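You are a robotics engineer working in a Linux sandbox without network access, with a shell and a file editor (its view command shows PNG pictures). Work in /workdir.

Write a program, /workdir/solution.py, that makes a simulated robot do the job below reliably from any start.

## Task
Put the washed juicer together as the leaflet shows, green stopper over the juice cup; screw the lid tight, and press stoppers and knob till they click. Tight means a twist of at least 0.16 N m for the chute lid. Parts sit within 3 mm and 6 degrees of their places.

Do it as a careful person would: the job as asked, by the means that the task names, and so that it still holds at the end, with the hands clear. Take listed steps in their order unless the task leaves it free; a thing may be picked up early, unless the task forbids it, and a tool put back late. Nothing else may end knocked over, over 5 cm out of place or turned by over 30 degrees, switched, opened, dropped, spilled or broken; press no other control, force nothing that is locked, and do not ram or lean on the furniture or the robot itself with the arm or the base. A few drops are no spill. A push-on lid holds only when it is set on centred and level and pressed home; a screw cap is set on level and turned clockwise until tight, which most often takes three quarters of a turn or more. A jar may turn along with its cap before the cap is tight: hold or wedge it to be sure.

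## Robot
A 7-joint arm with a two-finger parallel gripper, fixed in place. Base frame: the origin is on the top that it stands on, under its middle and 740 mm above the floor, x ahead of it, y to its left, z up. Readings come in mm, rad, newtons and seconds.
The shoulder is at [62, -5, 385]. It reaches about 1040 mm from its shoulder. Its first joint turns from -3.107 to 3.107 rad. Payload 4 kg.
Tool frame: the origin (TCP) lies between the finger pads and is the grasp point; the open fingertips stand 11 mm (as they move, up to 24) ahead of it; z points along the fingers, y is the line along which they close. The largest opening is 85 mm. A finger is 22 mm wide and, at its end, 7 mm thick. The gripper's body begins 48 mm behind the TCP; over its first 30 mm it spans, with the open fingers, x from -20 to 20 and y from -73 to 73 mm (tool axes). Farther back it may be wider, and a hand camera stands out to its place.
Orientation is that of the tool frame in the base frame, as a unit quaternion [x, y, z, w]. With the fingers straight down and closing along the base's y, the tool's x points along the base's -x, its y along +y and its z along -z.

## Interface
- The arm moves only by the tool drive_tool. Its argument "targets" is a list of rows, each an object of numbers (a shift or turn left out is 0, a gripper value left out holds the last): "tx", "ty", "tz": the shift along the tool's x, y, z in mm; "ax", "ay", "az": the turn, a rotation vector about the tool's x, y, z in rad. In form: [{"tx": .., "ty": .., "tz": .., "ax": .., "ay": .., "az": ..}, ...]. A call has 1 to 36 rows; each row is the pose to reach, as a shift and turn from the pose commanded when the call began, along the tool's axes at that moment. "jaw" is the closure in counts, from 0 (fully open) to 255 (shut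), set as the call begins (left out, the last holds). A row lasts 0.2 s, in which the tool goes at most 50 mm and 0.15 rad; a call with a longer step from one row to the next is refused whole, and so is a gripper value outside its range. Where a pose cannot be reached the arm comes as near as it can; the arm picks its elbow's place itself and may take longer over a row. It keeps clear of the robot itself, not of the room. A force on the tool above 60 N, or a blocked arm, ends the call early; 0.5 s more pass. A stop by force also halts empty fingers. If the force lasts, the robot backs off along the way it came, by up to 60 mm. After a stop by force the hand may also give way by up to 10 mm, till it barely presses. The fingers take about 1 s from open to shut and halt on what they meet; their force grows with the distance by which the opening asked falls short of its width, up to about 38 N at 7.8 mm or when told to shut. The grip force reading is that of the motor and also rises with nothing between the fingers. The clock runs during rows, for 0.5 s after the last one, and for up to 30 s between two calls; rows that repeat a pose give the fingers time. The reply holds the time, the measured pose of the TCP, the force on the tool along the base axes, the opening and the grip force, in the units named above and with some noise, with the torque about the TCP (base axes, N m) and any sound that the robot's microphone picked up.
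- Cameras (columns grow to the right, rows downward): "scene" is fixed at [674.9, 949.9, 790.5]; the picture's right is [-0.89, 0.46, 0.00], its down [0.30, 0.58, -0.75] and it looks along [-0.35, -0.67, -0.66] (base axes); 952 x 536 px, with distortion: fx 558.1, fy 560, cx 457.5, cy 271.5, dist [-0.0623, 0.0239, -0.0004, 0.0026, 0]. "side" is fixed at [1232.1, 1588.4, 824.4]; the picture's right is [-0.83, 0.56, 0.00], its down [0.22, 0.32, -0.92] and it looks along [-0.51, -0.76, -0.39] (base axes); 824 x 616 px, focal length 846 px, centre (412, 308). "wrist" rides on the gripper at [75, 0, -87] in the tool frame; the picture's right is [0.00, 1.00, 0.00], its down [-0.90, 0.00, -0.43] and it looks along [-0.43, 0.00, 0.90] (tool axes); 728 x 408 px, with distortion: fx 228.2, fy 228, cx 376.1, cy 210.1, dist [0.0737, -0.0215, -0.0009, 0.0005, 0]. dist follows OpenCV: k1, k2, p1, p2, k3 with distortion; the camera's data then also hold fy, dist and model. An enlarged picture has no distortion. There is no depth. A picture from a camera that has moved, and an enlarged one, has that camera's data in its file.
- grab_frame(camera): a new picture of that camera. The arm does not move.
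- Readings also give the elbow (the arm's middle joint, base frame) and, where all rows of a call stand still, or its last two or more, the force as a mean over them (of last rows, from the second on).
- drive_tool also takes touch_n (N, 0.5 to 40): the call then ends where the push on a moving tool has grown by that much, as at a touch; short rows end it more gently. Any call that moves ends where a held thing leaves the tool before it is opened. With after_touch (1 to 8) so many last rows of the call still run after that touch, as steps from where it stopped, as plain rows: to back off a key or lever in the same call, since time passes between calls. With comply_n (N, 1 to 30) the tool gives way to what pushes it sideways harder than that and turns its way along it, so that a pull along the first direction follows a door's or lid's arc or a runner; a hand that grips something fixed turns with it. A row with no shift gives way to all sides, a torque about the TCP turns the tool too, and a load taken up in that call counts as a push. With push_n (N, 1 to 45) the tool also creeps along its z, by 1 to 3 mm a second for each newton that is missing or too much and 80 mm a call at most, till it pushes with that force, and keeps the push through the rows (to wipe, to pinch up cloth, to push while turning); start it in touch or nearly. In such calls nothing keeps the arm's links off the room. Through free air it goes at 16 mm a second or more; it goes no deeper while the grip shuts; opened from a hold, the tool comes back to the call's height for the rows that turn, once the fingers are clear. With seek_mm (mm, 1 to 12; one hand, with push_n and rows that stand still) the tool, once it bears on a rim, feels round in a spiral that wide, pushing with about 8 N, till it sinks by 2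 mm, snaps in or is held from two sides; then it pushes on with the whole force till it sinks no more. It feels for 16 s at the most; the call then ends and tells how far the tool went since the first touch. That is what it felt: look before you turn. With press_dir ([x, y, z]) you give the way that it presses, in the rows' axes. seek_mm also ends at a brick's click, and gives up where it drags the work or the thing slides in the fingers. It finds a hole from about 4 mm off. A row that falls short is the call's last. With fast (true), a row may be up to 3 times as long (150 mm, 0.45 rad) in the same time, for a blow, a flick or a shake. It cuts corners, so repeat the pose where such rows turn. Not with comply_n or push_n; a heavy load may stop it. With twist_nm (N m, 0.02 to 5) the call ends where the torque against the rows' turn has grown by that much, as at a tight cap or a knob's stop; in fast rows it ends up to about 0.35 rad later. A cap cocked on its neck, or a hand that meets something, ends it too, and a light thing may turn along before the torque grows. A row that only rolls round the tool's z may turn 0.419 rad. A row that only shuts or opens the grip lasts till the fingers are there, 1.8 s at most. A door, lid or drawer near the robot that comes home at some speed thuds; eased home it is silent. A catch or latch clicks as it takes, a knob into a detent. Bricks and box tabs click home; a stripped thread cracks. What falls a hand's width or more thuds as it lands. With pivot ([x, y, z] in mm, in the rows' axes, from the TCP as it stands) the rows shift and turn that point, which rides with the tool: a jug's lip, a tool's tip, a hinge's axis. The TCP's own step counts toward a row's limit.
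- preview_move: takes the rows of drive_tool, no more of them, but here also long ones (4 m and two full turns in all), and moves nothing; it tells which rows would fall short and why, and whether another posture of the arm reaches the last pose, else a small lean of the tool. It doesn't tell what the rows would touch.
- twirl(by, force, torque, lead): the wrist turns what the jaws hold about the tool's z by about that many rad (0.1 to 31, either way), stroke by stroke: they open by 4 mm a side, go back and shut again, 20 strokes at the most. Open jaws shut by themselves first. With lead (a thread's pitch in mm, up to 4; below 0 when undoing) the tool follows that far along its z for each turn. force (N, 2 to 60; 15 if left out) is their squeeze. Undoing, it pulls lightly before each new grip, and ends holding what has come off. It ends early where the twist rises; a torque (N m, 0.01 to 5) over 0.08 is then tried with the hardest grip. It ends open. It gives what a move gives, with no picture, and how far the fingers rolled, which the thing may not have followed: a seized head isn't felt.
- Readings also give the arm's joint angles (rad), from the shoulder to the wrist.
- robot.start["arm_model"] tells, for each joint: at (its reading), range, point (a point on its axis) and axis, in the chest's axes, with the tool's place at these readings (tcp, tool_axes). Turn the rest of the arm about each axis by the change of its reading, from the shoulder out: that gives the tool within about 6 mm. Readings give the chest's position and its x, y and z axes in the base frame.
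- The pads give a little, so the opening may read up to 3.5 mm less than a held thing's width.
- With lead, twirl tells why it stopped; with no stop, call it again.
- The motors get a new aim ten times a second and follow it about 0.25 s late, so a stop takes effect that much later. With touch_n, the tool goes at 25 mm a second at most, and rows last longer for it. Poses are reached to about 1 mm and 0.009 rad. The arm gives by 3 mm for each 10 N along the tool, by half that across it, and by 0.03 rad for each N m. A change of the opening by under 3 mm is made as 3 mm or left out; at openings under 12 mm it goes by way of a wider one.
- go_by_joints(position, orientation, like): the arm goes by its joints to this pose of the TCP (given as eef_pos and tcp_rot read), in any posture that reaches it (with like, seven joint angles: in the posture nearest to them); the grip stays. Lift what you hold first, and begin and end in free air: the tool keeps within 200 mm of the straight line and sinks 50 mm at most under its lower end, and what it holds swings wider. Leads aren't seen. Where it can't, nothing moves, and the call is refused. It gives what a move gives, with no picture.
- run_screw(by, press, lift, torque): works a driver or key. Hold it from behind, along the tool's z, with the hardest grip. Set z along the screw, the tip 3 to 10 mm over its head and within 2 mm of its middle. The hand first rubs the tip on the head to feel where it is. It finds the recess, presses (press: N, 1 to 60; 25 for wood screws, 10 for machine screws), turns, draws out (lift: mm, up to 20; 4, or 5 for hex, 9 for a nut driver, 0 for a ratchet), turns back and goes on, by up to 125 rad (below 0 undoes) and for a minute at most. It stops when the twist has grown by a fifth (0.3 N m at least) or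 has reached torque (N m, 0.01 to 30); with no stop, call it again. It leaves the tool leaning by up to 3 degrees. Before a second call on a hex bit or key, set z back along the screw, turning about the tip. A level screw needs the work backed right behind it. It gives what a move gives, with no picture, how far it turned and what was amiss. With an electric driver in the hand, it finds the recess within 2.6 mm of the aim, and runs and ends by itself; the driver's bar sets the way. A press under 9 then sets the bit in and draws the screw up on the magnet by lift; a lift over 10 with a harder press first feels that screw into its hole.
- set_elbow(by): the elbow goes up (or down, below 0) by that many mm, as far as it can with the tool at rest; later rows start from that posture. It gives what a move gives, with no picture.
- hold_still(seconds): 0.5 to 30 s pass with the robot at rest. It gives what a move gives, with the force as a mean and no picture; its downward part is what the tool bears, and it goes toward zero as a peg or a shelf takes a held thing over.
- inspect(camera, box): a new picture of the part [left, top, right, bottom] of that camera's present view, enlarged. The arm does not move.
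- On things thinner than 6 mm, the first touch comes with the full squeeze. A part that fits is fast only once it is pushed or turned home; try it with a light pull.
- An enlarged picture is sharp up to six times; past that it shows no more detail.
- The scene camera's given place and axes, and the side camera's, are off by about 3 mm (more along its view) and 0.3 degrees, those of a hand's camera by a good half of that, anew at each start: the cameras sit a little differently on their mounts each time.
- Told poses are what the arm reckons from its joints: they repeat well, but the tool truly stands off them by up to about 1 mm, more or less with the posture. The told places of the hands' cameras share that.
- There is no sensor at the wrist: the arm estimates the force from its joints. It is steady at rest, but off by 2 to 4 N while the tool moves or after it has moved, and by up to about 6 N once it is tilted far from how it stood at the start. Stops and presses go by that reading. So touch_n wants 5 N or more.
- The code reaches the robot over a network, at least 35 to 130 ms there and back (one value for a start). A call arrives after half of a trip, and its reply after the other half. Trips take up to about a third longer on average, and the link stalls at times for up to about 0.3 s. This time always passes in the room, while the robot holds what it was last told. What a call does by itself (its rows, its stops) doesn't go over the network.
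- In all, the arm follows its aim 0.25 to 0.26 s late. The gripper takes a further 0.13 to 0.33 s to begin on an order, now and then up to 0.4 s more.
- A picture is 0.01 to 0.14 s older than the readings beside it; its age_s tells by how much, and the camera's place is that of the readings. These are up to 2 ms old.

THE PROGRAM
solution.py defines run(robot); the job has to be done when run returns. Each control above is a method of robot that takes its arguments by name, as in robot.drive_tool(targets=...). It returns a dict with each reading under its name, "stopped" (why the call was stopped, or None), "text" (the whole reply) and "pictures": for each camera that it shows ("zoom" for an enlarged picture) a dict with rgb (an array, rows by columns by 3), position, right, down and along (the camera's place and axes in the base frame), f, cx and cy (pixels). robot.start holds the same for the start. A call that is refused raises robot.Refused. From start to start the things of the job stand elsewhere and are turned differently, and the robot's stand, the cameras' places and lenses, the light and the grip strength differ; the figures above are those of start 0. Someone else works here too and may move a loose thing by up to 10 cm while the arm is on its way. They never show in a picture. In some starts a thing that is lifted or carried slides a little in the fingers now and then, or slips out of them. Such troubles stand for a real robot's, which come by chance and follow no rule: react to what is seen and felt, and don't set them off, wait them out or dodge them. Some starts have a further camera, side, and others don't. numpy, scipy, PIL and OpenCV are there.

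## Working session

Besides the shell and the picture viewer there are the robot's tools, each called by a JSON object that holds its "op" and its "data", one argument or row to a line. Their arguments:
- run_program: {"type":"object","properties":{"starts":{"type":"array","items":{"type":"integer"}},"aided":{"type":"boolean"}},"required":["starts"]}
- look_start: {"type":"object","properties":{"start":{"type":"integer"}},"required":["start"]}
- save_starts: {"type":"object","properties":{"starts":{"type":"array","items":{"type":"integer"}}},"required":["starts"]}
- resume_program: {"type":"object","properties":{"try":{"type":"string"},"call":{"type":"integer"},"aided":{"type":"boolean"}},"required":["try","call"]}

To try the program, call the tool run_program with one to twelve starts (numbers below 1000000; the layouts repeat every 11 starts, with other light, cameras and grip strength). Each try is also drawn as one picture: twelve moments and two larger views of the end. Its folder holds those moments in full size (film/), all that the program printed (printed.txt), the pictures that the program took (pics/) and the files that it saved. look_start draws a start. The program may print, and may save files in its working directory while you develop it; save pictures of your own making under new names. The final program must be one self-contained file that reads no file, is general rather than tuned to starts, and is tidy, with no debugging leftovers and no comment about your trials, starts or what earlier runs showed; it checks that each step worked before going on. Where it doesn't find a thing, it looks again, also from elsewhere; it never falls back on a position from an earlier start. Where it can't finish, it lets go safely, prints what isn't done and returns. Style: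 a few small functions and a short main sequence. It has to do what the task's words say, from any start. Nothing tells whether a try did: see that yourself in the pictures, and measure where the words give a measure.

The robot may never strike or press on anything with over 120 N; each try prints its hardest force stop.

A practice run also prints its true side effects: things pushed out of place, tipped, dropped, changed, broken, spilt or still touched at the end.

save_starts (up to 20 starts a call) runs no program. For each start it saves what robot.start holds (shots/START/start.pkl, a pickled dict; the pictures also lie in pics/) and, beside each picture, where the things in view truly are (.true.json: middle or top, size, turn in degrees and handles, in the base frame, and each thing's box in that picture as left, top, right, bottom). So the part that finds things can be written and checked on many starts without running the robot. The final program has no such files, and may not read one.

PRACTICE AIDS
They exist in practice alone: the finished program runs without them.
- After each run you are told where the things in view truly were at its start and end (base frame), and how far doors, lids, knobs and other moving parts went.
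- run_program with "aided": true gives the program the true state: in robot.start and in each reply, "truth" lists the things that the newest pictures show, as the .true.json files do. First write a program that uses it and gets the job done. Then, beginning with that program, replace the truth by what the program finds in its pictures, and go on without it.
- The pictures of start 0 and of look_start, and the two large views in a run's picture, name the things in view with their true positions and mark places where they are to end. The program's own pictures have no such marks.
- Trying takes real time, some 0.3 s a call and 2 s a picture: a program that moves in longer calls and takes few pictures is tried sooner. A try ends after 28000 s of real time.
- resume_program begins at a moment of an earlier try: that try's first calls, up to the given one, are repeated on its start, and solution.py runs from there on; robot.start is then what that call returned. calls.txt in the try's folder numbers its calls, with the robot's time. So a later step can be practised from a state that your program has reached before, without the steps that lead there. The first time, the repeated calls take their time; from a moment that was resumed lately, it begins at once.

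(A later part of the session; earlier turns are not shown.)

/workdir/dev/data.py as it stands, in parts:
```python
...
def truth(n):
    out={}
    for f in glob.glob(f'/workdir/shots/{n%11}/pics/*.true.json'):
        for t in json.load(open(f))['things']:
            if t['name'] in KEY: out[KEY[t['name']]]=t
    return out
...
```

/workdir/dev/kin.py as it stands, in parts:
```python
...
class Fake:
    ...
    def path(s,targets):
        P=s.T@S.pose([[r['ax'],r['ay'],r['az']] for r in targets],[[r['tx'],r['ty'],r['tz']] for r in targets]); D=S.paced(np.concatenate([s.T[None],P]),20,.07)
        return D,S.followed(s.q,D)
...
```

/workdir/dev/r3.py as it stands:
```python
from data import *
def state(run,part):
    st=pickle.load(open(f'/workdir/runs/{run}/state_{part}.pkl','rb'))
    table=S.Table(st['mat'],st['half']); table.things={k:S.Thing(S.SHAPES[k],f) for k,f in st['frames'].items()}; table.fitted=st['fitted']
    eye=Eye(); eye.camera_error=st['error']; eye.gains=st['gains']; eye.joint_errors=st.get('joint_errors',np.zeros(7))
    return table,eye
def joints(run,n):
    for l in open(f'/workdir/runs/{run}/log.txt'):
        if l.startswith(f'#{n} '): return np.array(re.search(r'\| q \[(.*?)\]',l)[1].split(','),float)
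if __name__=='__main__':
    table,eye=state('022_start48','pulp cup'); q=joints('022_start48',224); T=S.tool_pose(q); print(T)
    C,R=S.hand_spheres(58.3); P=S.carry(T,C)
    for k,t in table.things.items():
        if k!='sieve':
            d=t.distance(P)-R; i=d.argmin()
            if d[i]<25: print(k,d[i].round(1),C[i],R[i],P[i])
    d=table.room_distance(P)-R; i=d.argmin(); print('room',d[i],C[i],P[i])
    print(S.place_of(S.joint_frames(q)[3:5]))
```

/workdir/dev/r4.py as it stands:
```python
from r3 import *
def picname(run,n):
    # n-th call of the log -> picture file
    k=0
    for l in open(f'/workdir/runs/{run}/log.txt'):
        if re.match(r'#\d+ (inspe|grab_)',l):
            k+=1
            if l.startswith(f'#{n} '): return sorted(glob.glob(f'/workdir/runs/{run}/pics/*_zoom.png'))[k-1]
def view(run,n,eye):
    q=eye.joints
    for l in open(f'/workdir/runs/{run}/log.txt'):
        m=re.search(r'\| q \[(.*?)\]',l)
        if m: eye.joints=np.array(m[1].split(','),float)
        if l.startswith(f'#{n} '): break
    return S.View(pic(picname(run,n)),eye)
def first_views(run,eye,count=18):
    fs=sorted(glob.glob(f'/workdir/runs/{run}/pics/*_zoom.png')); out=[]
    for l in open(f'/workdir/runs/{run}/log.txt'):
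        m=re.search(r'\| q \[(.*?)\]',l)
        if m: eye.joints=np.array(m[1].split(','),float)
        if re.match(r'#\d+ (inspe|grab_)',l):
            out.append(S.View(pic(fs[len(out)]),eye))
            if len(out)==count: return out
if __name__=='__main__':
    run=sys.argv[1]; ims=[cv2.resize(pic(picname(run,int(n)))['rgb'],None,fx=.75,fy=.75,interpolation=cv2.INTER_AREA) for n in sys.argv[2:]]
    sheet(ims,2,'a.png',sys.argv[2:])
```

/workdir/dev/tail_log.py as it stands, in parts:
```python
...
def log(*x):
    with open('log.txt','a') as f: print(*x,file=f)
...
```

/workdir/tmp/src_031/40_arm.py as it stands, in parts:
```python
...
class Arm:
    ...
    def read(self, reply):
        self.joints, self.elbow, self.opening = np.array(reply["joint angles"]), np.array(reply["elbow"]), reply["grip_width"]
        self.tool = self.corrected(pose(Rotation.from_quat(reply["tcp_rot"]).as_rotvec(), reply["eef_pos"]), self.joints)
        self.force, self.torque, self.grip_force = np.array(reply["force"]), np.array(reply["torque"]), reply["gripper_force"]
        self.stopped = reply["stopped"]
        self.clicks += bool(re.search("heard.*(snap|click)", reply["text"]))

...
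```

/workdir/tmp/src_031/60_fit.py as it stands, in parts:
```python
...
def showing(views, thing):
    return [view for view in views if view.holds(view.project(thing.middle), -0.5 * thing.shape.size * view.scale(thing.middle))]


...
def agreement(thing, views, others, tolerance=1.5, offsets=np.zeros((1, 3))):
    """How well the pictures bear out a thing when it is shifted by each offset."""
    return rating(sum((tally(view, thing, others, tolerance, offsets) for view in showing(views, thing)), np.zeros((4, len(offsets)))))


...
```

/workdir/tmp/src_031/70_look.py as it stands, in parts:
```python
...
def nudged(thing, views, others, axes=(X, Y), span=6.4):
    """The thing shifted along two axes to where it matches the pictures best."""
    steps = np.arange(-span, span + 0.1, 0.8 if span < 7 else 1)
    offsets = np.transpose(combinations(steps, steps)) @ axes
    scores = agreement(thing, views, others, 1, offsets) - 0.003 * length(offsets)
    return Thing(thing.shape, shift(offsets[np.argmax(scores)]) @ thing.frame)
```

View /workdir/runs/031_start111/film.png

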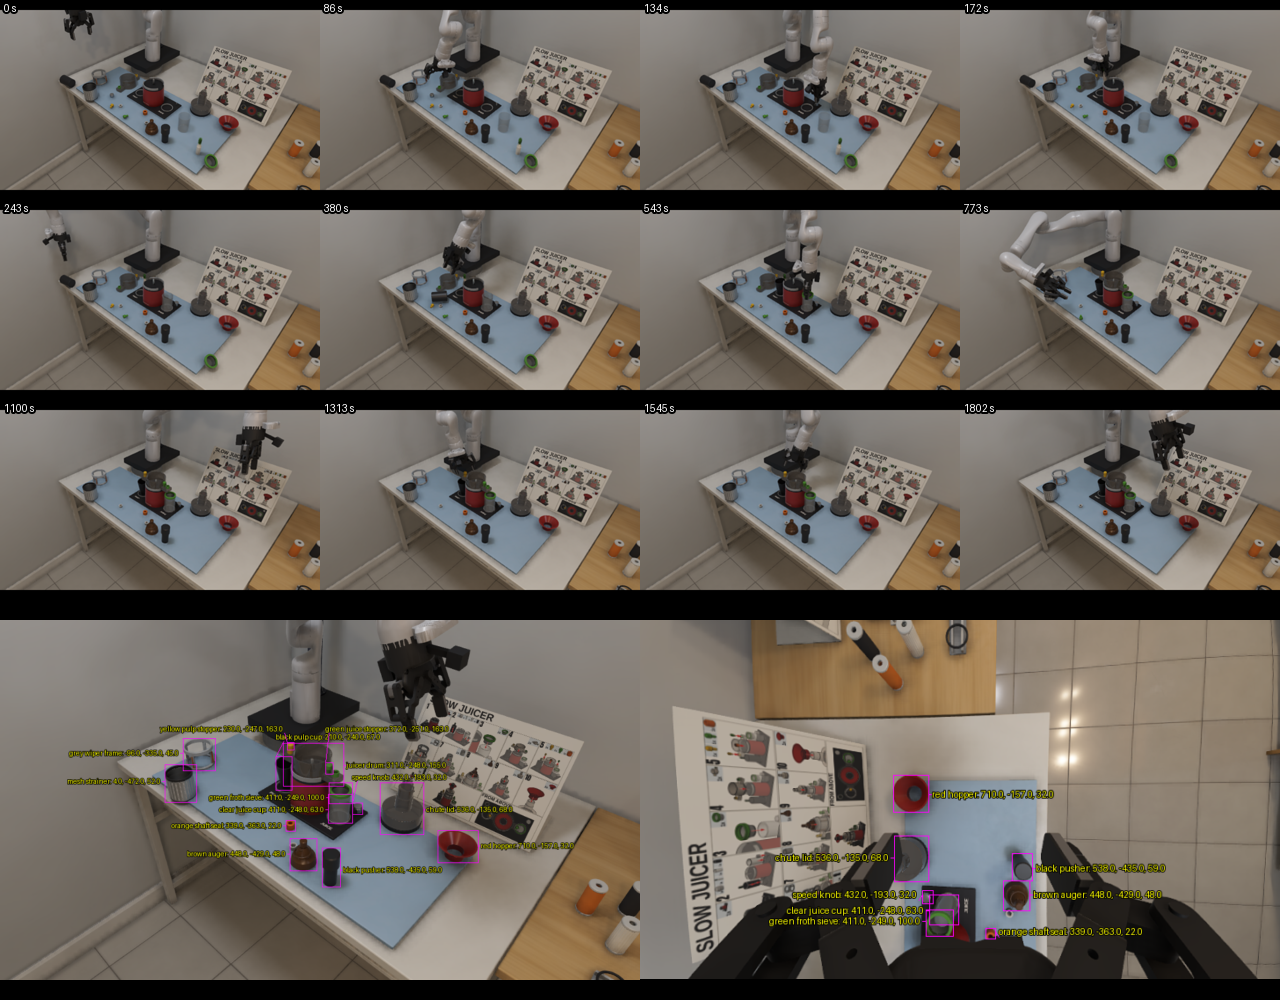

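```bash
cd /workdir && n=$(grep -n "pressed green" runs/031_start111/log.txt | cut -d: -f1); sed -n "$((n-22)),$((n+16))p" runs/031_start111/log.txt | cut -c1-250; grep -n "down off \[-0.15 -0.41" -B8 -A22 runs/031_start111/log.txt | cut -c1-200
```

```text
study green stopper [0.73] [ 380.01 -256.21  162.65] [-0.    0.01  1.  ]
drum turned -1.1
measured green stopper [0.7  0.7  0.69 0.71] [ 1.48  0.03 -1.01] [-0.11  0.13 -0.  ] tilt 0.2
#497 drive targets=10 fast=True jaw=0 t 1019.6 | p [349.7, -233.4, 222.1] | F [2.0, 0.1, -0.5] | T [-0.03, 0.14, 0.04] | w 85.1 | gf 0.0 | q [-0.977, 0.487, -0.41, 1.95, 0.253, 0.824, 1.354] | 
#498 drive targets=1 jaw=0 t 1020.3 | p [349.6, -233.4, 222.1] | F [1.7, 0.0, -0.4] | mF [1.82, 0.01, -0.58] | T [-0.01, 0.1, 0.05] | w 85.1 | gf 0.0 | q [-0.977, 0.487, -0.408, 1.95, 0.251, 0.822, 1.353] | 
#499 inspe box=[374, 185, 505, 258]  
aim green stopper [-0.06  0.49 -0.07]
#500 drive targets=3 touch_n=10 t 1022.4 | p [349.5, -231.7, 195.1] | F [3.2, 0.6, 0.2] | T [0.05, 0.42, 0.15] | w 85.1 | gf 0.2 | q [-0.953, 0.532, -0.382, 1.991, 0.286, 0.73, 1.319] | 
#501 drive targets=2 touch_n=10 t 1023.3 | p [349.6, -233.4, 194.4] | F [3.2, 1.3, -0.5] | T [-0.06, 0.46, 0.15] | w 85.1 | gf 0.1 | q [-0.956, 0.536, -0.38, 1.988, 0.286, 0.728, 1.323] | 
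#502 drive targets=3 t 1024.5 | p [349.0, -232.8, 192.1] | F [2.6, 1.1, -0.1] | mF [2.58, 1.34, -0.23] | T [0.01, 0.33, 0.16] | w 85.1 | gf 0.1 | q [-0.955, 0.538, -0.379, 1.995, 0.29, 0.721, 1.319] | 
#503 drive targets=3 t 1025.7 | p [350.4, -232.5, 190.5] | F [2.9, 0.6, 1.6] | mF [2.78, 0.77, 0.9] | T [0.0, 0.38, 0.19] | w 85.1 | gf 0.1 | q [-0.949, 0.545, -0.377, 1.991, 0.291, 0.717, 1.316] | 
#504 drive targets=3 t 1026.8 | p [350.3, -232.2, 189.7] | F [3.5, 2.7, 7.0] | mF [3.56, 2.79, 6.78] | T [0.11, 0.56, 0.08] | w 85.7 | gf 0.8 | q [-0.951, 0.548, -0.379, 1.988, 0.288, 0.724, 1.318] | 
#505 drive targets=3 t 1028.0 | p [350.1, -232.2, 189.6] | F [3.9, 4.4, 12.2] | mF [3.99, 4.4, 12.05] | T [0.17, 0.61, 0.05] | w 85.7 | gf 1.3 | q [-0.953, 0.548, -0.379, 1.988, 0.286, 0.723, 1.321] | 
#506 drive targets=3 t 1029.1 | p [349.3, -233.6, 189.3] | F [3.8, 4.1, 16.4] | mF [4.41, 4.58, 16.4] | T [0.12, 0.38, 0.02] | w 85.7 | gf 1.6 | q [-0.958, 0.552, -0.379, 1.983, 0.284, 0.73, 1.325] | 
#507 drive targets=3 t 1030.3 | p [348.9, -233.4, 188.6] | F [1.7, 2.5, 22.0] | mF [2.07, 2.15, 20.82] | T [0.3, 0.44, 0.04] | w 86.8 | gf 4.6 | q [-0.951, 0.56, -0.377, 1.97, 0.284, 0.747, 1.323] | 
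#508 drive targets=3 t 1031.5 | p [349.8, -233.9, 188.2] | F [0.1, 0.6, 25.6] | mF [0.06, 0.61, 25.96] | T [0.32, 0.35, 0.19] | w 86.8 | gf 4.0 | q [-0.946, 0.567, -0.375, 1.958, 0.286, 0.764, 1.323] | 
#509 drive targets=3 t 1032.7 | p [350.0, -233.7, 188.0] | F [-0.1, -2.4, 29.0] | mF [-0.2, -2.34, 29.02] | T [0.35, 0.29, 0.28] | w 86.8 | gf 3.4 | q [-0.948, 0.571, -0.377, 1.953, 0.284, 0.77, 1.328] | 
#510 drive targets=3 t 1033.8 | p [350.8, -233.0, 187.9] | F [-1.7, -2.1, 35.3] | mF [-1.85, -2.02, 35.45] | T [0.19, -0.02, 0.21] | w 86.8 | gf 4.3 | q [-0.941, 0.576, -0.375, 1.946, 0.286, 0.78, 1.325] | 
#511 drive targets=3 t 1035.0 | p [350.3, -232.7, 187.8] | F [0.9, -1.5, 39.2] | mF [0.92, -1.63, 39.25] | T [0.27, 0.03, 0.18] | w 86.8 | gf 3.9 | q [-0.944, 0.576, -0.377, 1.95, 0.284, 0.777, 1.326] | 
#512 drive targets=3 t 1036.1 | p [350.6, -233.0, 187.6] | F [1.1, -1.5, 43.8] | mF [1.06, -1.61, 43.84] | T [0.22, -0.05, 0.22] | w 86.8 | gf 4.0 | q [-0.941, 0.579, -0.375, 1.943, 0.284, 0.785, 1.323] | 
#513 drive targets=3 t 1037.3 | p [349.7, -232.7, 187.3] | F [1.5, -0.4, 48.6] | mF [1.52, -0.57, 48.74] | T [0.23, -0.08, 0.17] | w 87.1 | gf 4.6 | q [-0.942, 0.576, -0.375, 1.95, 0.284, 0.778, 1.323] | 
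#514 drive targets=3 t 1038.5 | p [349.7, -232.7, 187.2] | F [1.0, 0.3, 53.2] | mF [0.9, 0.27, 53.26] | T [0.31, -0.01, 0.14] | w 87.1 | gf 4.3 | q [-0.942, 0.578, -0.375, 1.946, 0.284, 0.78, 1.325] | 
pressed green stopper 0 [ 1.   0.3 53.2] [ 0.13  0.06 -4.61]
#515 drive targets=6 t 1040.2 | p [349.8, -234.2, 194.3] | F [1.6, 1.1, -1.4] | T [-0.13, 0.17, 0.15] | w 85.1 | gf 0.1 | q [-0.946, 0.578, -0.38, 1.915, 0.271, 0.836, 1.335] | 
#516 drive targets=2 t 1041.3 | p [350.4, -233.6, 239.5] | F [2.6, 0.4, -1.8] | T [0.1, 0.28, 0.06] | w 85.1 | gf 0.1 | q [-0.97, 0.496, -0.41, 1.864, 0.225, 0.963, 1.374] | 
TROUBLE green stopper: it has not clicked
#517 drive targets=4 t 1042.9 | p [355.9, -238.5, 299.2] | F [1.5, 1.0, -0.5] | T [-0.1, 0.07, 0.19] | w 85.1 | gf 0.2 | q [-0.988, 0.419, -0.431, 1.749, 0.178, 1.147, 1.417] | 
#518 drive targets=7 fast=True t 1045.0 | p [449.4, -237.6, 400.0] | F [2.1, -0.4, -2.8] | T [-0.02, 0.15, -0.02] | w 85.1 | gf 0.0 | q [-0.595, 0.168, -0.096, 1.744, 0.091, 0.935, 0.482] | 
#519 inspe box=[234, 88, 496, 235]  
#520 drive targets=5 fast=True t 1047.2 | p [346.6, -389.0, 400.2] | F [2.0, 2.1, -1.3] | T [-0.14, 0.21, 0.02] | w 85.1 | gf 0.0 | q [-1.134, 0.464, -0.01, 1.319, -0.297, 1.435, 1.155] | 
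#521 inspe box=[251, 90, 510, 235]  
#522 drive targets=5 fast=True t 1049.0 | p [280.8, -248.0, 406.3] | F [2.3, -1.2, -2.0] | T [0.23, 0.16, 0.0] | w 85.1 | gf 0.1 | q [-0.895, -0.077, -0.059, 1.957, 0.012, 1.049, 0.862] | 
#523 inspe box=[234, 87, 497, 234]  
#524 drive targets=5 fast=True t 1051.0 | p [179.3, -378.7, 404.4] | F [3.0, 0.1, -1.8] | T [0.1, 0.39, 0.06] | w 85.1 | gf 0.0 | q [-1.286, 0.318, 0.157, 1.506, -0.213, 1.475, 1.454] | 
#525 inspe box=[251, 90, 511, 236]  
#526 drive targets=13 fast=True t 1067.3 | p [-135.7, -266.5, 402.7] | F [1.9, 0.8, -2.2] | T [-0.17, 0.23, 0.02] | w 85.1 | gf 0.1 | q [-1.806, -0.12, 0.332, 2.011, 0.093, 0.998, -0.737] | 
#527 drive targets=3 fast=True t 1068.5 | p [-160.1, -239.1, 400.5] | F [1.8, 0.4, -0.3] | T [0.06, 0.13, 0.0] | w 85.1 | gf 0.0 | q [-1.871, -0.176, 0.323, 2.079, 0.169, 0.932, -1.042] | 
#528 inspe box=[258, 89, 520, 236]  
#529 drive targets=5 fast=True t 1070.3 | p [-58.7, -387.9, 399.6] | F [0.7, 1.1, -1.0] | T [0.03, 0.03, -0.05] | w 85.1 | gf 0.2 | q [-1.611, 0.36, 0.098, 1.482, 0.225, 1.477, -1.454] | 
302-#220 drive targets=24 fast=False t 432.6 | p [191.4, -264.6, 113.5] | F [2.6, 0.8, 2.3] | T [-0.24, 0.43, 0.22] | w 58.3 | gf 22.1 | q [-1.705, 1.25, -0.185, 1.525, -0.33, 1.459, -0.318] | 
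303-#221 inspe box=[109, 6, 654, 312]  
304-aim base [ 0.54  0.91 -0.09]
305-#222 inspe box=[138, 98, 625, 371]  
306-kept load_04
307-slid? 0.0 3.18
308-#223 drive targets=2 touch_n=10 t 434.7 | p [191.8, -263.7, 92.1] | F [1.8, 1.0, 2.3] | T [-0.26, 0.5, 0.16] | w 58.0 | gf 22.1 | q [-1.7, 1.295, -0.178, 1.503, -0.328, 1.44, -0.305] | 
309-#224 drive targets=5 touch_n=7 t 436.2 | p [191.5, -264.1, 86.6] | F [2.7, 1.9, 3.5] | T [-0.2, 0.53, 0.19] | w 58.0 | gf 22.2 | q [-1.7, 1.318, -0.175, 1.482, -0.328, 1.452, -0.3] | stopped in ro
310:down off [-0.15 -0.41  3.84]
311-#225 drive targets=2 touch_n=10 t 437.3 | p [191.5, -264.2, 86.5] | F [2.1, 0.8, 2.9] | T [-0.17, 0.41, 0.12] | w 58.0 | gf 21.7 | q [-1.696, 1.311, -0.173, 1.487, -0.33, 1.445, -0.298] | stopped 
312-down off [-0.15 -0.5   3.74]
313-#226 drive targets=2 touch_n=10 t 438.4 | p [191.3, -264.2, 86.4] | F [2.5, 0.5, 3.1] | T [-0.03, 0.41, 0.24] | w 58.0 | gf 21.8 | q [-1.698, 1.311, -0.169, 1.489, -0.333, 1.445, -0.298] | stopped
314-down off [-0.35 -0.5   3.64]
315-#227 drive targets=2 touch_n=10 t 439.4 | p [192.9, -262.9, 89.4] | F [1.4, -0.4, 0.9] | T [0.1, 0.32, 0.1] | w 58.0 | gf 21.6 | q [-1.696, 1.295, -0.173, 1.508, -0.335, 1.428, -0.295] | 
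316-#228 drive targets=2 touch_n=10 t 440.4 | p [192.7, -264.5, 89.1] | F [2.3, 0.3, 1.5] | T [-0.05, 0.35, 0.16] | w 58.0 | gf 22.1 | q [-1.695, 1.306, -0.171, 1.492, -0.335, 1.445, -0.3] | 
317-#229 drive targets=2 touch_n=10 t 441.4 | p [193.6, -263.4, 89.4] | F [2.1, 0.5, 1.1] | T [-0.01, 0.36, 0.14] | w 58.0 | gf 21.8 | q [-1.691, 1.302, -0.173, 1.496, -0.332, 1.442, -0.293] | 
318-#230 drive targets=4 touch_n=10 t 442.7 | p [193.4, -263.7, 86.7] | F [2.4, 0.6, 0.9] | T [-0.06, 0.38, 0.17] | w 58.0 | gf 21.6 | q [-1.693, 1.311, -0.169, 1.491, -0.337, 1.443, -0.293] | stopped
319-down off [ 1.75 -0.    3.94]
320-#231 drive targets=2 touch_n=10 t 443.7 | p [190.4, -263.5, 89.7] | F [2.4, 0.8, 1.0] | T [-0.1, 0.42, 0.14] | w 58.0 | gf 21.9 | q [-1.696, 1.297, -0.166, 1.501, -0.335, 1.438, -0.295] | 
321-#232 drive targets=4 touch_n=10 t 445.2 | p [190.2, -264.7, 85.5] | F [1.6, -0.7, 1.1] | T [0.12, 0.32, 0.24] | w 58.0 | gf 21.2 | q [-1.693, 1.314, -0.162, 1.482, -0.335, 1.452, -0.295] | stopped
322-down off [-1.45 -1.    2.74]
323-#233 drive targets=1 jaw=48 t 446.5 | p [190.2, -264.1, 85.6] | F [1.9, -0.6, 1.0] | mF [1.66, -0.72, 1.08] | T [0.06, 0.34, 0.23] | w 69.1 | gf 0.2 | q [-1.696, 1.307, -0.162, 1.494, -0.337, 1.44
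324-#234 drive targets=4 t 447.9 | p [162.8, -311.8, 108.5] | F [1.7, 0.6, 1.3] | T [0.02, 0.39, 0.09] | w 69.1 | gf 0.0 | q [-1.719, 1.302, -0.14, 1.325, -0.319, 1.616, -0.319] | 
325-#235 drive targets=8 fast=True t 450.4 | p [158.0, -282.7, 227.4] | F [1.4, 0.4, 0.2] | T [-0.02, 0.23, -0.02] | w 69.1 | gf 0.0 | q [-1.506, 0.4, 0.066, 2.126, -0.429, 0.883, -0.85] | 
326-#236 inspe box=[284, 110, 472, 216]  
327-#237 drive targets=13 fast=True t 454.1 | p [197.0, -239.0, 230.8] | F [2.2, 1.7, -1.5] | T [-0.13, 0.31, -0.01] | w 69.1 | gf 0.0 | q [-1.3, 0.284, -0.48, 2.264, 0.405, 0.717, 0.588] | 
328-#238 drive targets=3 fast=True t 455.3 | p [208.4, -237.9, 234.2] | F [1.5, 0.9, -2.2] | T [-0.17, 0.26, 0.01] | w 69.1 | gf 0.0 | q [-1.276, 0.272, -0.534, 2.281, 0.489, 0.7, 0.764] | 
329-#239 inspe box=[291, 114, 464, 211]  
330-study pulp cup [0.65] [ 195.42 -253.51   63.52] [ 0.01 -0.04  1.  ]
331-measured pulp cup [0.41 0.42 0.49 0.47] [-1.62  1.4   2.67] [2.43 0.44 0.  ] tilt 2.5
332-STATE pulp cup call 239 cpu 236
```

```bash
cd /workdir && grep -E "^(cam|found base)" runs/031_start111/log.txt; python3 -c "
import sys; sys.path.insert(0,'dev')
from data import *
print(truth(111).get('base'))"; awk -F'|' '/^#/{split($3,a,/[][]/); split(a[2],f,","); m=sqrt(f[1]^2+f[2]^2+f[3]^2); if (m>9 || /stopped/ || /heard/) print substr($0,1,110), substr($0,length($0)-90)}' runs/031_start111/log.txt | grep -v "^#\(50\|51\|34\|35\)[0-9] " | tail -32; grep -n "inspe" runs/031_start111/log.txt | awk -F'[# ]' '$2>488{printf "%s ",$2}'
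```

```text
cam [-0.22  1.02 -0.72] [-0.05 -2.58  0.42] [ 0.01  0.32 -0.02  0.19 -0.43  0.27 -0.01] [1.19 1.21 1.19] mat [449.79 179.03] [ -0.76 -50.4  -12.  ]
found base [ 297.48 -252.55   88.  ] [0. 0. 1.]
{'name': 'juicer motor base', 'centre': [297.0, -252.0, 88.0], 'size': [290.0, 150.0, 152.0], 'yaw': 0.0, 'tilt': 0, 'foot_top_z': [12.0, 164.0], 'box': [395, 185, 528, 308]}
#55 drive targets=7 touch_n=7 t 116.4 | p [419.5, -196.9, 50.9] | F [0.7, 0.6, 1.0] | T [0.11, 0.01, 0.06] | w | gf 35.4 | q [-0.51, 0.855, -0.005, 1.986, 0.009, 0.3, -1.328] | stopped in row 7 TOUCH | 
#70 drive targets=3 t 139.5 | p [420.0, -197.1, 66.1] | F [0.4, 4.0, 13.5] | mF [0.36, 4.02, 13.64] | T [0.1,  1, 0.43, 0.08] | w 0.0 | gf 25.9 | q [-0.48, 0.819, 0.037, 1.988, -0.084, 0.339, -0.984] | 
#71 drive targets=3 t 140.6 | p [420.3, -197.0, 65.0] | F [0.3, 3.3, 15.9] | mF [0.18, 3.21, 15.84] | T [0.26, ] | w 0.0 | gf 25.6 | q [-0.468, 0.826, 0.045, 1.972, -0.082, 0.361, -0.99] | heard snap | 
#96 drive targets=10 touch_n=7 t 177.9 | p [176.3, -200.4, 78.7] | F [0.9, 2.4, 2.4] | T [0.1, 0.3, 0.1] | w 1 f 36.0 | q [-1.002, 0.737, 0.141, 2.384, -0.562, 0.258, 0.367] | stopped in row 10 TOUCH | 
#124 drive targets=5 touch_n=7 t 222.6 | p [398.4, -252.2, 89.7] | F [-0.5, -0.1, 0.4] | T [0.21, -0.05, 0.16] gf 20.8 | q [-0.503, 0.775, 0.202, 1.958, -0.337, 0.436, 0.693] | stopped in row 5 TOUCH | 
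#151 drive targets=4 touch_n=7 t 294.0 | p [66.6, -435.5, 44.9] | F [1.9, 0.2, 0.5] | T [0.07, 0.1, 0.08] | w   gf 20.6 | q [-1.536, 0.888, 0.019, 1.906, -0.002, 0.34, 1.625] | stopped in row 4 TOUCH | 
#172 drive targets=6 fast=False t 331.1 | p [75.9, -434.5, 222.0] | F [1.0, -0.8, -0.7] | T [0.13, 0.22, -0.02 topped in row 6 the held thing left the tool; the commanded pose is now the measured one | 
#224 drive targets=5 touch_n=7 t 436.2 | p [191.5, -264.1, 86.6] | F [2.7, 1.9, 3.5] | T [-0.2, 0.53, 0.19] |  | gf 22.2 | q [-1.7, 1.318, -0.175, 1.482, -0.328, 1.452, -0.3] | stopped in row 5 TOUCH | 
#225 drive targets=2 touch_n=10 t 437.3 | p [191.5, -264.2, 86.5] | F [2.1, 0.8, 2.9] | T [-0.17, 0.41, 0.12]  f 21.7 | q [-1.696, 1.311, -0.173, 1.487, -0.33, 1.445, -0.298] | stopped in row 2 TOUCH | 
#226 drive targets=2 touch_n=10 t 438.4 | p [191.3, -264.2, 86.4] | F [2.5, 0.5, 3.1] | T [-0.03, 0.41, 0.24]   21.8 | q [-1.698, 1.311, -0.169, 1.489, -0.333, 1.445, -0.298] | stopped in row 2 TOUCH | 
#230 drive targets=4 touch_n=10 t 442.7 | p [193.4, -263.7, 86.7] | F [2.4, 0.6, 0.9] | T [-0.06, 0.38, 0.17]   21.6 | q [-1.693, 1.311, -0.169, 1.491, -0.337, 1.443, -0.293] | stopped in row 4 TOUCH | 
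#232 drive targets=4 touch_n=10 t 445.2 | p [190.2, -264.7, 85.5] | F [1.6, -0.7, 1.1] | T [0.12, 0.32, 0.24]   21.2 | q [-1.693, 1.314, -0.162, 1.482, -0.335, 1.452, -0.295] | stopped in row 4 TOUCH | 
#307 drive targets=7 touch_n=7 t 584.2 | p [347.5, -252.9, 180.7] | F [1.4, 0.6, 1.2] | T [-0.04, 0.09, 0.13]  f 32.2 | q [-0.817, 0.525, -0.138, 2.025, 0.141, 0.604, -0.986] | stopped in row 7 TOUCH | 
#373 drive targets=3 fast=False t 703.4 | p [277.2, -468.3, 90.9] | F [2.5, -0.5, -0.5] | T [0.13, 0.34, 0.14] topped in row 3 the held thing left the tool; the commanded pose is now the measured one | 
#444 drive targets=29 touch_n=10 t 893.6 | p [279.0, -429.2, 69.4] | F [4.9, -4.1, -1.7] | T [0.02, -0.04, -0. gf 0.0 | q [-1.628, 1.548, -0.272, 2.388, 0.494, -1.714, 0.642] | stopped in row 6 TOUCH | 
#445 drive targets=28 touch_n=9 t 894.8 | p [277.9, -430.5, 69.1] | F [4.2, -3.2, -3.7] | T [-0.2, -0.06, -0.1  gf 0.0 | q [-1.602, 1.581, -0.33, 2.398, 0.393, -1.789, 0.653] | stopped in row 3 TOUCH | 
494 496 499 519 521 523 525 528 530 532 534 537 539 541 543 545 547 549 552 555 559 561 563 565 567 569 571 573 575 577 580 583 585 587 589 591 594 596 599 601 605 608 611 614 616 618 620 622 624 627 632 634 636 639 642 644 646 648 650 652 654 656 659 665 667 670 672 674 676 678 680 682 684 687 690 692 694 696 698 702 707 710 712 716 718 720 722 724 726 728 730 732 734 736 738 740 742 745 750 752 755 757 760 762 764 766 768 770 772 774 776 778 781 783 785 787 789 791 793 795 797 799 802 804 
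```

```bash
cd /workdir/dev && cat > v16.py <<'E'
from r4 import *
run='031_start111'; table,eye=state(run,'yellow stopper'); b=table.things['base']; eye.opening=85
for n in (494,496,499,519,521,523,525,543,545,547,549,552,555,559,561,563,565,567,569,571,573,575,577,580,583,585,587,589,591,594,596,599,601,605,608,611,614,616,618,620,622,624,627,632,634,636,639,642,644,646,648,650,652,654,656,659,665,667,670,672,674,676,678,680,682,684,687,690,692,694,696,698,702,707,710,712):
    v=view(run,n,eye); d=table.things['drum']
    if S.showing([v],d): 
        u=S.nudged(d,[v],[],span=16); print(n,(u.middle-d.middle)[:2],S.agreement(u,[v],[]).round(2),end=' | ')
E
export OMP_NUM_THREADS=1; python3 v16.py; python3 r4.py 031_start111 496 499 521 523
```

```text
494 [15.  6.] [0.57] | 496 [15.  5.] [0.51] | 499 [15.  6.] [0.51] | 521 [14.  5.] [0.56] | 523 [14.  5.] [0.69] | 525 [14.  5.] [0.5] | 549 [14.  5.] [0.55] | 552 [14.  6.] [0.66] | 571 [13.  5.] [0.43] | 573 [14.  5.] [0.53] | 575 [14.  5.] [0.6] | 596 [-3.  0.] [0.07] | 614 [-11.  13.] [0.] | 616 [-12.   8.] [0.04] | 618 [ 6. 16.] [0.06] | 620 [14.  5.] [0.6] | 622 [14.  4.] [0.52] | 624 [13.  5.] [0.59] | 654 [14.  5.] [0.58] | 656 [12.  4.] [0.4] | 678 [13.  5.] [0.47] | 680 [14.  5.] [0.51] | 682 [14.  5.] [0.64] | 710 [14.  5.] [0.66] | 712 [14.  5.] [0.47] | 
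```

View /workdir/pics/a.png

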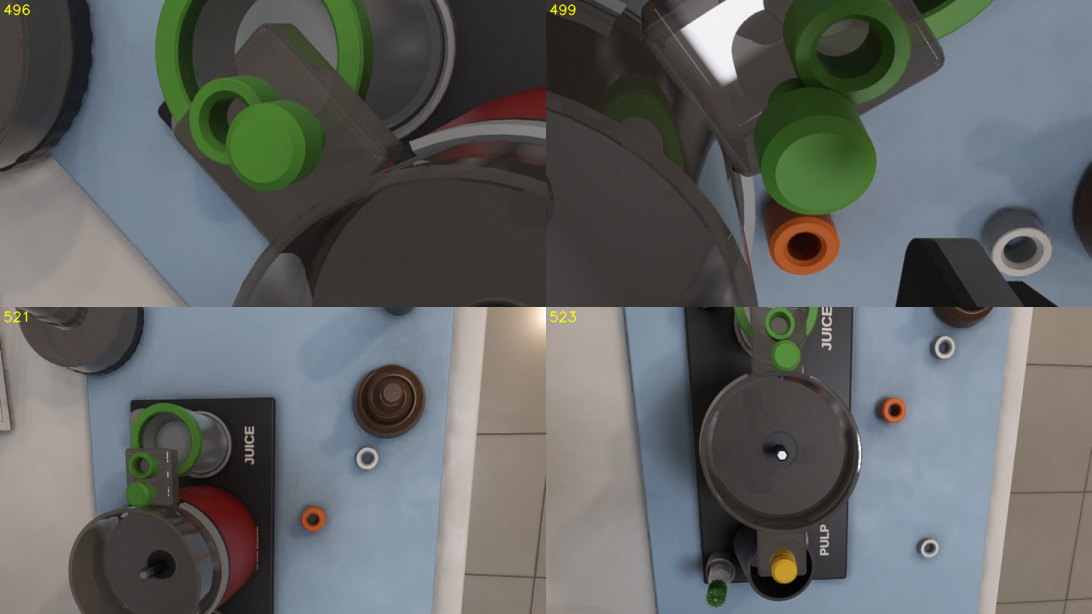

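```bash
cd /workdir/dev && cat > v16.py <<'E'
from r4 import *
run='031_start111'; table,eye=state(run,'yellow stopper'); b=table.things['base']; eye.opening=85
for n in [int(m) for m in re.findall(r'#(\d+) inspe',open(f'/workdir/runs/{run}/log.txt').read()) if 350<int(m)<494]:
    v=view(run,n,eye); d=table.things['base']
    if S.showing([v],d): 
        u=S.nudged(d,[v],[table.things['drum']],span=16); print(n,(u.middle-d.middle)[:2],S.agreement(u,[v],[table.things['drum']]).round(2),end=' | ')
E
export OMP_NUM_THREADS=1; python3 v16.py; echo; awk -F'[# ]' '/^#/{n=$2} n>=382 && n<=476' ../runs/031_start111/log.txt | grep -v "^plan\|inspe" | sed 's/| T \[[^]]*\] //; s/| gf [0-9.]* //' | cut -c1-215
```

```text
366 [-1.  1.] [0.2] | 382 [1. 0.] [0.16] | 384 [-1.  1.] [0.34] | 386 [ 0. -1.] [0.34] | 388 [-2.  2.] [0.35] | 404 [1. 0.] [0.46] | 428 [-1.  0.] [0.33] | 430 [0. 0.] [0.34] | 432 [-1.  1.] [0.39] | 442 [0. 0.] [0.4] | 453 [14.  5.] [0.46] | 487 [ 5. 16.] [0.1] | 
#383 drive targets=3 fast=True t 716.0 | p [247.6, -313.6, 407.9] | F [0.8, 2.1, -0.7] | w 10.4 | q [-0.941, 0.255, -0.077, 1.587, 0.201, 1.461, -2.313] | 
#385 drive targets=3 fast=True t 717.4 | p [311.0, -379.1, 404.8] | F [1.2, 1.0, 0.1] | w 10.4 | q [-1.044, 0.527, -0.12, 1.183, 0.07, 1.651, -2.192] | 
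#387 drive targets=3 fast=True t 718.8 | p [375.7, -313.0, 410.4] | F [1.9, 1.0, -0.2] | w 10.4 | q [-0.86, 0.36, -0.136, 1.405, 0.073, 1.414, -2.423] | 
#389 drive targets=3 fast=True t 720.4 | p [487.6, -350.8, 409.9] | F [1.5, 0.3, -0.1] | w 10.4 | q [-0.763, 0.71, -0.141, 0.827, 0.056, 1.716, -2.477] | 
#391 drive targets=13 fast=True t 723.8 | p [547.6, -251.9, 401.3] | F [1.8, 0.1, -2.7] | w 10.4 | q [-0.897, 0.506, -0.761, 1.384, 0.511, 1.169, -0.227] | 
#392 drive targets=3 fast=True t 725.0 | p [550.1, -238.1, 399.7] | F [0.7, -1.6, -1.5] | w 10.4 | q [-0.942, 0.504, -0.862, 1.442, 0.576, 1.129, 0.028] | 
#394 drive targets=5 fast=True t 727.6 | p [615.7, -376.5, 395.9] | F [1.0, 0.4, -0.9] | w 10.4 | q [-1.012, 0.942, -0.918, 0.698, 0.403, 1.471, 0.449] | 
#396 drive targets=5 fast=True t 729.6 | p [753.9, -238.1, 399.7] | F [0.4, -1.1, -2.4] | w 10.4 | q [-0.391, 0.984, -0.616, 0.422, 0.677, 1.536, 0.178] | 
#398 drive targets=11 fast=True t 735.7 | p [295.7, -454.0, 162.6] | F [2.7, 0.8, -1.1] | w 10.4 | q [-1.197, 0.866, -0.545, 1.602, 0.923, 1.058, 0.613] | 
#400 drive targets=14 fast=True t 739.7 | p [242.2, -476.8, 159.6] | F [2.3, -0.2, -1.3] | w 10.4 | q [-1.604, 0.84, -0.304, 1.559, -0.188, 0.846, -0.85] | 
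study green stopper [0.75] [ 275.75 -476.45   25.45] [ 0.01  0.   -1.  ]
#402 drive targets=13 fast=True jaw=159 t 773.0 | p [214.0, -509.1, 166.2] | F [4.1, -2.7, 1.1] | w 31.7 | q [-2.079, 1.59, -1.21, 0.934, 0.234, 1.525, 1.707] | 
#403 drive targets=4 fast=True jaw=159 t 774.4 | p [209.5, -511.0, 55.4] | F [2.2, -2.8, 0.5] | w 31.7 | q [-2.025, 1.812, -1.225, 0.719, 0.33, 1.585, 2.021] | 
doubtful [] []
before green stopper 0.68 0.68 [0. 0. 0.] [ 275.75 -476.45   25.54] [ 0.01  0.   -1.  ]
#406 drive targets=5 touch_n=10 t 776.8 | p [202.3, -491.6, 55.2] | F [3.5, -2.6, 0.3] | w 31.7 | q [-2.314, 1.787, -1.183, 1.222, 0.328, 1.103, 1.874] | 
#407 drive targets=2 touch_n=10 t 777.8 | p [201.2, -490.3, 55.2] | F [3.7, -2.6, 0.3] | w 31.7 | q [-2.318, 1.787, -1.183, 1.225, 0.328, 1.103, 1.876] | 
#408 drive targets=4 touch_n=9 t 780.9 | p [256.2, -480.0, 32.6] | F [2.0, -3.3, 0.0] | w 31.7 | q [-2.253, 1.833, -1.169, 1.276, 0.337, 0.974, 1.874] | 
#409 drive targets=2 touch_n=10 t 781.9 | p [256.9, -480.9, 32.5] | F [2.8, -3.4, -0.2] | w 31.7 | q [-2.248, 1.834, -1.169, 1.265, 0.332, 0.984, 1.868] | 
#410 drive targets=2 touch_n=10 t 782.8 | p [256.3, -479.9, 32.4] | F [3.3, -3.3, -0.4] | w 31.7 | q [-2.253, 1.833, -1.169, 1.276, 0.337, 0.974, 1.874] | 
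#411 drive targets=1 jaw=224 t 784.0 | p [256.3, -480.0, 32.4] | F [3.1, -3.3, -0.4] | mF [3.12, -3.37, -0.44] | w 10.4 | q [-2.253, 1.833, -1.169, 1.276, 0.337, 0.974, 1.874] | 
TROUBLE green stopper: the fingers closed to 10.4 mm
#412 drive targets=4 t 785.3 | p [201.1, -490.4, 55.5] | F [4.3, -0.7, -1.5] | w 10.4 | q [-2.321, 1.792, -1.192, 1.225, 0.335, 1.105, 1.878] | 
#413 set_e by=200 t 789.2 | p [201.4, -490.1, 55.8] | F [3.2, -2.1, -0.6] | w 10.4 | q [-1.826, 1.41, -0.002, 1.25, -1.009, 1.415, 2.712] | out of reach, approached as far as the arm can row 1 | 
route -3.0
#414 drive targets=16 fast=True t 795.2 | p [242.5, -480.7, 159.2] | F [1.3, -0.5, -0.7] | w 10.4 | q [-0.96, 0.958, 0.838, 1.573, -1.072, 1.288, -0.216] | 
#416 set_e by=200 t 797.4 | p [242.5, -480.6, 159.6] | F [2.8, 0.6, -0.4] | w 10.4 | q [-1.232, 0.833, 0.33, 1.562, -0.73, 1.023, -0.438] | out of reach, approached as far as the arm can row 1 | 
#417 drive targets=15 fast=True t 801.1 | p [298.0, -456.0, 160.7] | F [1.9, 0.4, -1.4] | w 10.4 | q [-0.824, 0.794, 0.086, 1.599, 0.419, 0.834, 0.986] | 
#419 drive targets=5 fast=True t 808.8 | p [291.3, -475.5, 146.1] | F [1.3, 0.6, -1.5] | w 10.4 | q [-1.023, 0.855, 0.026, 1.445, 0.155, 0.93, 0.942] | 
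#421 drive targets=10 fast=True t 811.8 | p [291.3, -474.0, 146.9] | F [2.6, 0.3, -2.1] | w 10.4 | q [-1.302, 0.778, -0.363, 1.707, 0.592, 0.625, 2.157] | 
#423 drive targets=13 fast=True t 815.4 | p [279.8, -463.2, 158.7] | F [2.5, 0.4, -2.0] | w 10.4 | q [-1.011, 0.744, 0.237, 1.653, -0.312, 0.742, 0.168] | 
#424 drive targets=10 fast=True t 818.0 | p [289.2, -475.4, 146.6] | F [1.9, 0.2, -0.7] | w 10.4 | q [-0.836, 0.848, 0.627, 1.642, -0.827, 0.89, -1.29] | 
study green stopper [0.03] [ 303.07 -475.3     9.7 ] [-0.96  0.2  -0.2 ]
#426 drive targets=13 fast=True t 833.8 | p [349.9, -256.1, 379.9] | F [1.4, -0.1, -1.2] | w 10.4 | q [-0.642, 0.042, 0.147, 1.944, -0.096, 0.899, 0.527] | 
#427 drive targets=3 fast=True t 835.0 | p [346.8, -238.0, 399.9] | F [2.9, -2.0, -2.0] | w 10.4 | q [-0.593, -0.037, 0.099, 1.965, 0.005, 0.909, 0.717] | 
#429 drive targets=5 fast=True t 837.1 | p [242.4, -387.8, 400.3] | F [3.5, 0.8, -0.4] | w 10.4 | q [-1.171, 0.377, 0.234, 1.459, -0.353, 1.473, 1.428] | 
#431 drive targets=3 fast=True t 838.6 | p [142.6, -313.6, 409.1] | F [2.7, -1.4, -1.2] | w 10.4 | q [-1.26, 0.028, 0.29, 1.852, -0.253, 1.267, 1.63] | 
#433 drive targets=3 fast=True t 840.0 | p [40.6, -388.0, 398.9] | F [3.1, -0.9, -1.6] | w 10.4 | q [-1.494, 0.386, 0.414, 1.471, -0.309, 1.587, 1.915] | 
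TROUBLE green stopper: it is not where I last saw it
#435 drive targets=4 t 847.0 | p [26.2, -400.3, 457.0] | F [1.5, 0.5, -2.3] | w 10.4 | q [-1.532, 0.396, 0.422, 1.267, -0.309, 1.778, 1.901] | 
#436 drive targets=12 fast=True t 850.6 | p [295.6, -459.5, 158.3] | F [2.4, -2.4, -0.9] | w 10.4 | q [-0.913, 0.895, 0.698, 1.611, -1.018, 1.159, -0.333] | 
#438 set_e by=200 t 852.4 | p [295.6, -459.8, 158.5] | F [3.0, -1.0, -1.6] | w 10.4 | q [-1.11, 0.82, 0.347, 1.602, -0.782, 0.981, -0.49] | out of reach, approached as far as the arm can row 1 | 
#439 drive targets=15 fast=True t 856.2 | p [351.2, -436.6, 159.6] | F [1.1, 1.1, -1.5] | w 10.4 | q [-0.712, 0.831, 0.103, 1.518, 0.372, 0.899, 0.941] | 
study green stopper [0.72] [ 329.18 -456.89   25.22] [ 0.01  0.   -1.  ]
#441 drive targets=13 fast=True jaw=183 t 889.9 | p [265.6, -416.9, 68.6] | F [4.0, -3.2, 0.1] | w 23.6 | q [-2.142, 1.511, -0.464, 2.232, 0.988, -0.922, 0.787] | 
doubtful [] []
before green stopper 0.58 0.68 [ 1. -1.  0.] [ 329.18 -456.89   25.57] [ 0.01  0.   -1.  ]
#444 drive targets=29 touch_n=10 t 893.6 | p [279.0, -429.2, 69.4] | F [4.9, -4.1, -1.7] | w 23.6 | q [-1.628, 1.548, -0.272, 2.388, 0.494, -1.714, 0.642] | stopped in row 6 TOUCH | 
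#445 drive targets=28 touch_n=9 t 894.8 | p [277.9, -430.5, 69.1] | F [4.2, -3.2, -3.7] | w 23.6 | q [-1.602, 1.581, -0.33, 2.398, 0.393, -1.789, 0.653] | stopped in row 3 TOUCH | 
TROUBLE green stopper: the fingers met something
#446 drive targets=2 t 895.7 | p [260.1, -433.9, 91.7] | F [3.8, -2.9, -3.0] | w 23.6 | q [-1.642, 1.515, -0.305, 2.454, 0.417, -1.772, 0.639] | 
#447 set_e by=200 t 897.1 | p [260.5, -433.9, 91.4] | F [3.5, -3.1, -2.8] | w 23.6 | q [-1.524, 1.482, -0.188, 2.456, 0.387, -1.836, 0.485] | out of reach, approached as far as the arm can row 1 | 
#448 drive targets=12 fast=True t 902.0 | p [295.9, -461.0, 159.7] | F [3.1, -1.0, -2.3] | w 23.6 | q [-1.466, 0.824, -0.244, 1.58, -0.269, 0.805, -0.888] | 
#450 drive targets=13 fast=True t 905.6 | p [345.1, -417.4, 156.5] | F [2.4, 1.1, -0.6] | w 23.6 | q [-0.908, 0.803, -0.288, 1.677, 0.831, 0.897, 0.134] | 
study green stopper [0.7] [ 329.75 -456.88   25.06] [-0.   -0.01 -1.  ]
#452 drive targets=13 fast=True jaw=159 t 938.9 | p [271.4, -503.6, 57.5] | F [3.4, -0.4, 1.1] | w 31.7 | q [-1.772, 1.778, -1.04, 0.494, 0.157, 1.737, 2.135] | 
doubtful [] []
before green stopper 0.64 0.64 [0. 0. 0.] [ 329.75 -456.88   25.57] [-0.   -0.01 -1.  ]
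#455 drive targets=2 touch_n=10 t 940.7 | p [269.2, -501.6, 55.1] | F [3.0, -0.1, 0.9] | w 31.7 | q [-1.819, 1.766, -1.038, 0.585, 0.155, 1.663, 2.121] | 
#456 drive targets=2 touch_n=10 t 941.6 | p [269.2, -501.2, 56.1] | F [3.6, -0.1, 0.4] | w 31.7 | q [-1.826, 1.768, -1.04, 0.595, 0.15, 1.656, 2.115] | 
#457 drive targets=4 touch_n=9 t 944.7 | p [313.5, -468.7, 32.9] | F [2.2, -2.6, 2.4] | w 31.7 | q [-1.834, 1.78, -1.049, 0.787, 0.175, 1.466, 2.091] | 
#458 drive targets=2 touch_n=10 t 945.7 | p [313.4, -468.9, 33.1] | F [2.2, -2.6, 2.4] | w 31.7 | q [-1.834, 1.778, -1.049, 0.787, 0.175, 1.466, 2.091] | 
#459 drive targets=1 jaw=224 t 947.6 | p [313.8, -468.6, 32.9] | F [1.5, -2.5, 2.1] | mF [1.72, -2.41, 2.01] | w 16.7 | q [-1.834, 1.778, -1.049, 0.789, 0.175, 1.463, 2.091] | 
held green stopper correction [-0.07 -0.11 -0.11]
#461 drive targets=3 fast=False t 948.9 | p [314.3, -468.6, 83.0] | F [5.0, -1.6, 0.1] | w 16.7 | q [-1.866, 1.691, -1.061, 0.888, 0.147, 1.443, 2.032] | 
#462 set_e by=200 t 951.4 | p [314.4, -468.6, 83.4] | F [3.3, -2.2, 0.1] | w 16.7 | q [-1.639, 1.487, -0.272, 0.899, -0.63, 1.555, 2.428] | out of reach, approached as far as the arm can row 1 | 
#463 drive targets=24 fast=False t 956.9 | p [576.8, -303.8, 66.5] | F [1.9, 1.6, -2.2] | w 16.7 | q [-0.187, 1.143, 0.316, 1.189, 0.126, 0.92, 1.276] | 
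#464 drive targets=2 touch_n=10 t 958.6 | p [577.2, -303.6, 45.7] | F [1.9, 1.7, -1.2] | w 16.7 | q [-0.188, 1.18, 0.312, 1.182, 0.129, 0.89, 1.269] | 
#465 drive targets=1 touch_n=7 t 959.4 | p [577.9, -303.8, 42.4] | F [2.0, 0.3, -1.6] | w 16.7 | q [-0.19, 1.189, 0.312, 1.173, 0.126, 0.892, 1.262] | 
down off [ 0.49 -0.25  1.67]
#466 drive targets=1 jaw=172 t 960.5 | p [577.7, -303.4, 42.2] | F [1.8, -0.2, -1.3] | mF [1.87, -0.13, -1.48] | w 28.1 | q [-0.188, 1.187, 0.312, 1.175, 0.126, 0.892, 1.26] | 
#467 drive targets=4 t 962.1 | p [589.5, -284.2, 97.4] | F [1.9, -0.3, -1.9] | w 28.1 | q [-0.157, 1.101, 0.309, 1.162, 0.133, 0.997, 1.258] | 
#468 drive targets=3 fast=True t 963.6 | p [594.7, -288.2, 157.8] | F [1.9, 0.4, -1.2] | w 28.1 | q [-0.213, 1.025, 0.246, 1.086, 0.159, 1.147, 1.449] | 
#470 drive targets=5 fast=True t 965.6 | p [547.7, -316.5, 159.1] | F [0.1, -0.1, -2.2] | w 28.1 | q [-0.744, 0.792, -0.258, 1.597, 0.325, 0.56, 1.922] | 
#472 drive targets=13 fast=True t 969.1 | p [538.7, -331.9, 158.1] | F [1.9, 0.7, -0.2] | w 28.1 | q [-0.609, 0.913, 0.26, 1.307, -0.539, 1.042, -0.136] | 
#473 drive targets=5 fast=True t 970.7 | p [553.4, -332.3, 157.0] | F [1.3, 0.1, -0.6] | w 28.1 | q [-0.6, 0.976, 0.368, 1.23, -0.728, 1.169, -0.784] | 
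study green stopper [0.75] [ 574.34 -309.15   20.89] [-0.52 -0.86 -0.01]
#475 drive targets=12 fast=True jaw=159 t 983.9 | p [552.2, -342.2, 164.9] | F [1.4, 1.0, -1.0] | w 32.0 | q [-1.028, 1.059, -0.52, 1.115, 0.066, 1.117, 1.393] | 
#476 drive targets=4 fast=True jaw=159 t 985.4 | p [553.5, -344.7, 96.0] | F [1.8, 0.4, 0.6] | w 32.0 | q [-1.059, 1.189, -0.581, 1.122, 0.162, 1.012, 1.721] | 
```

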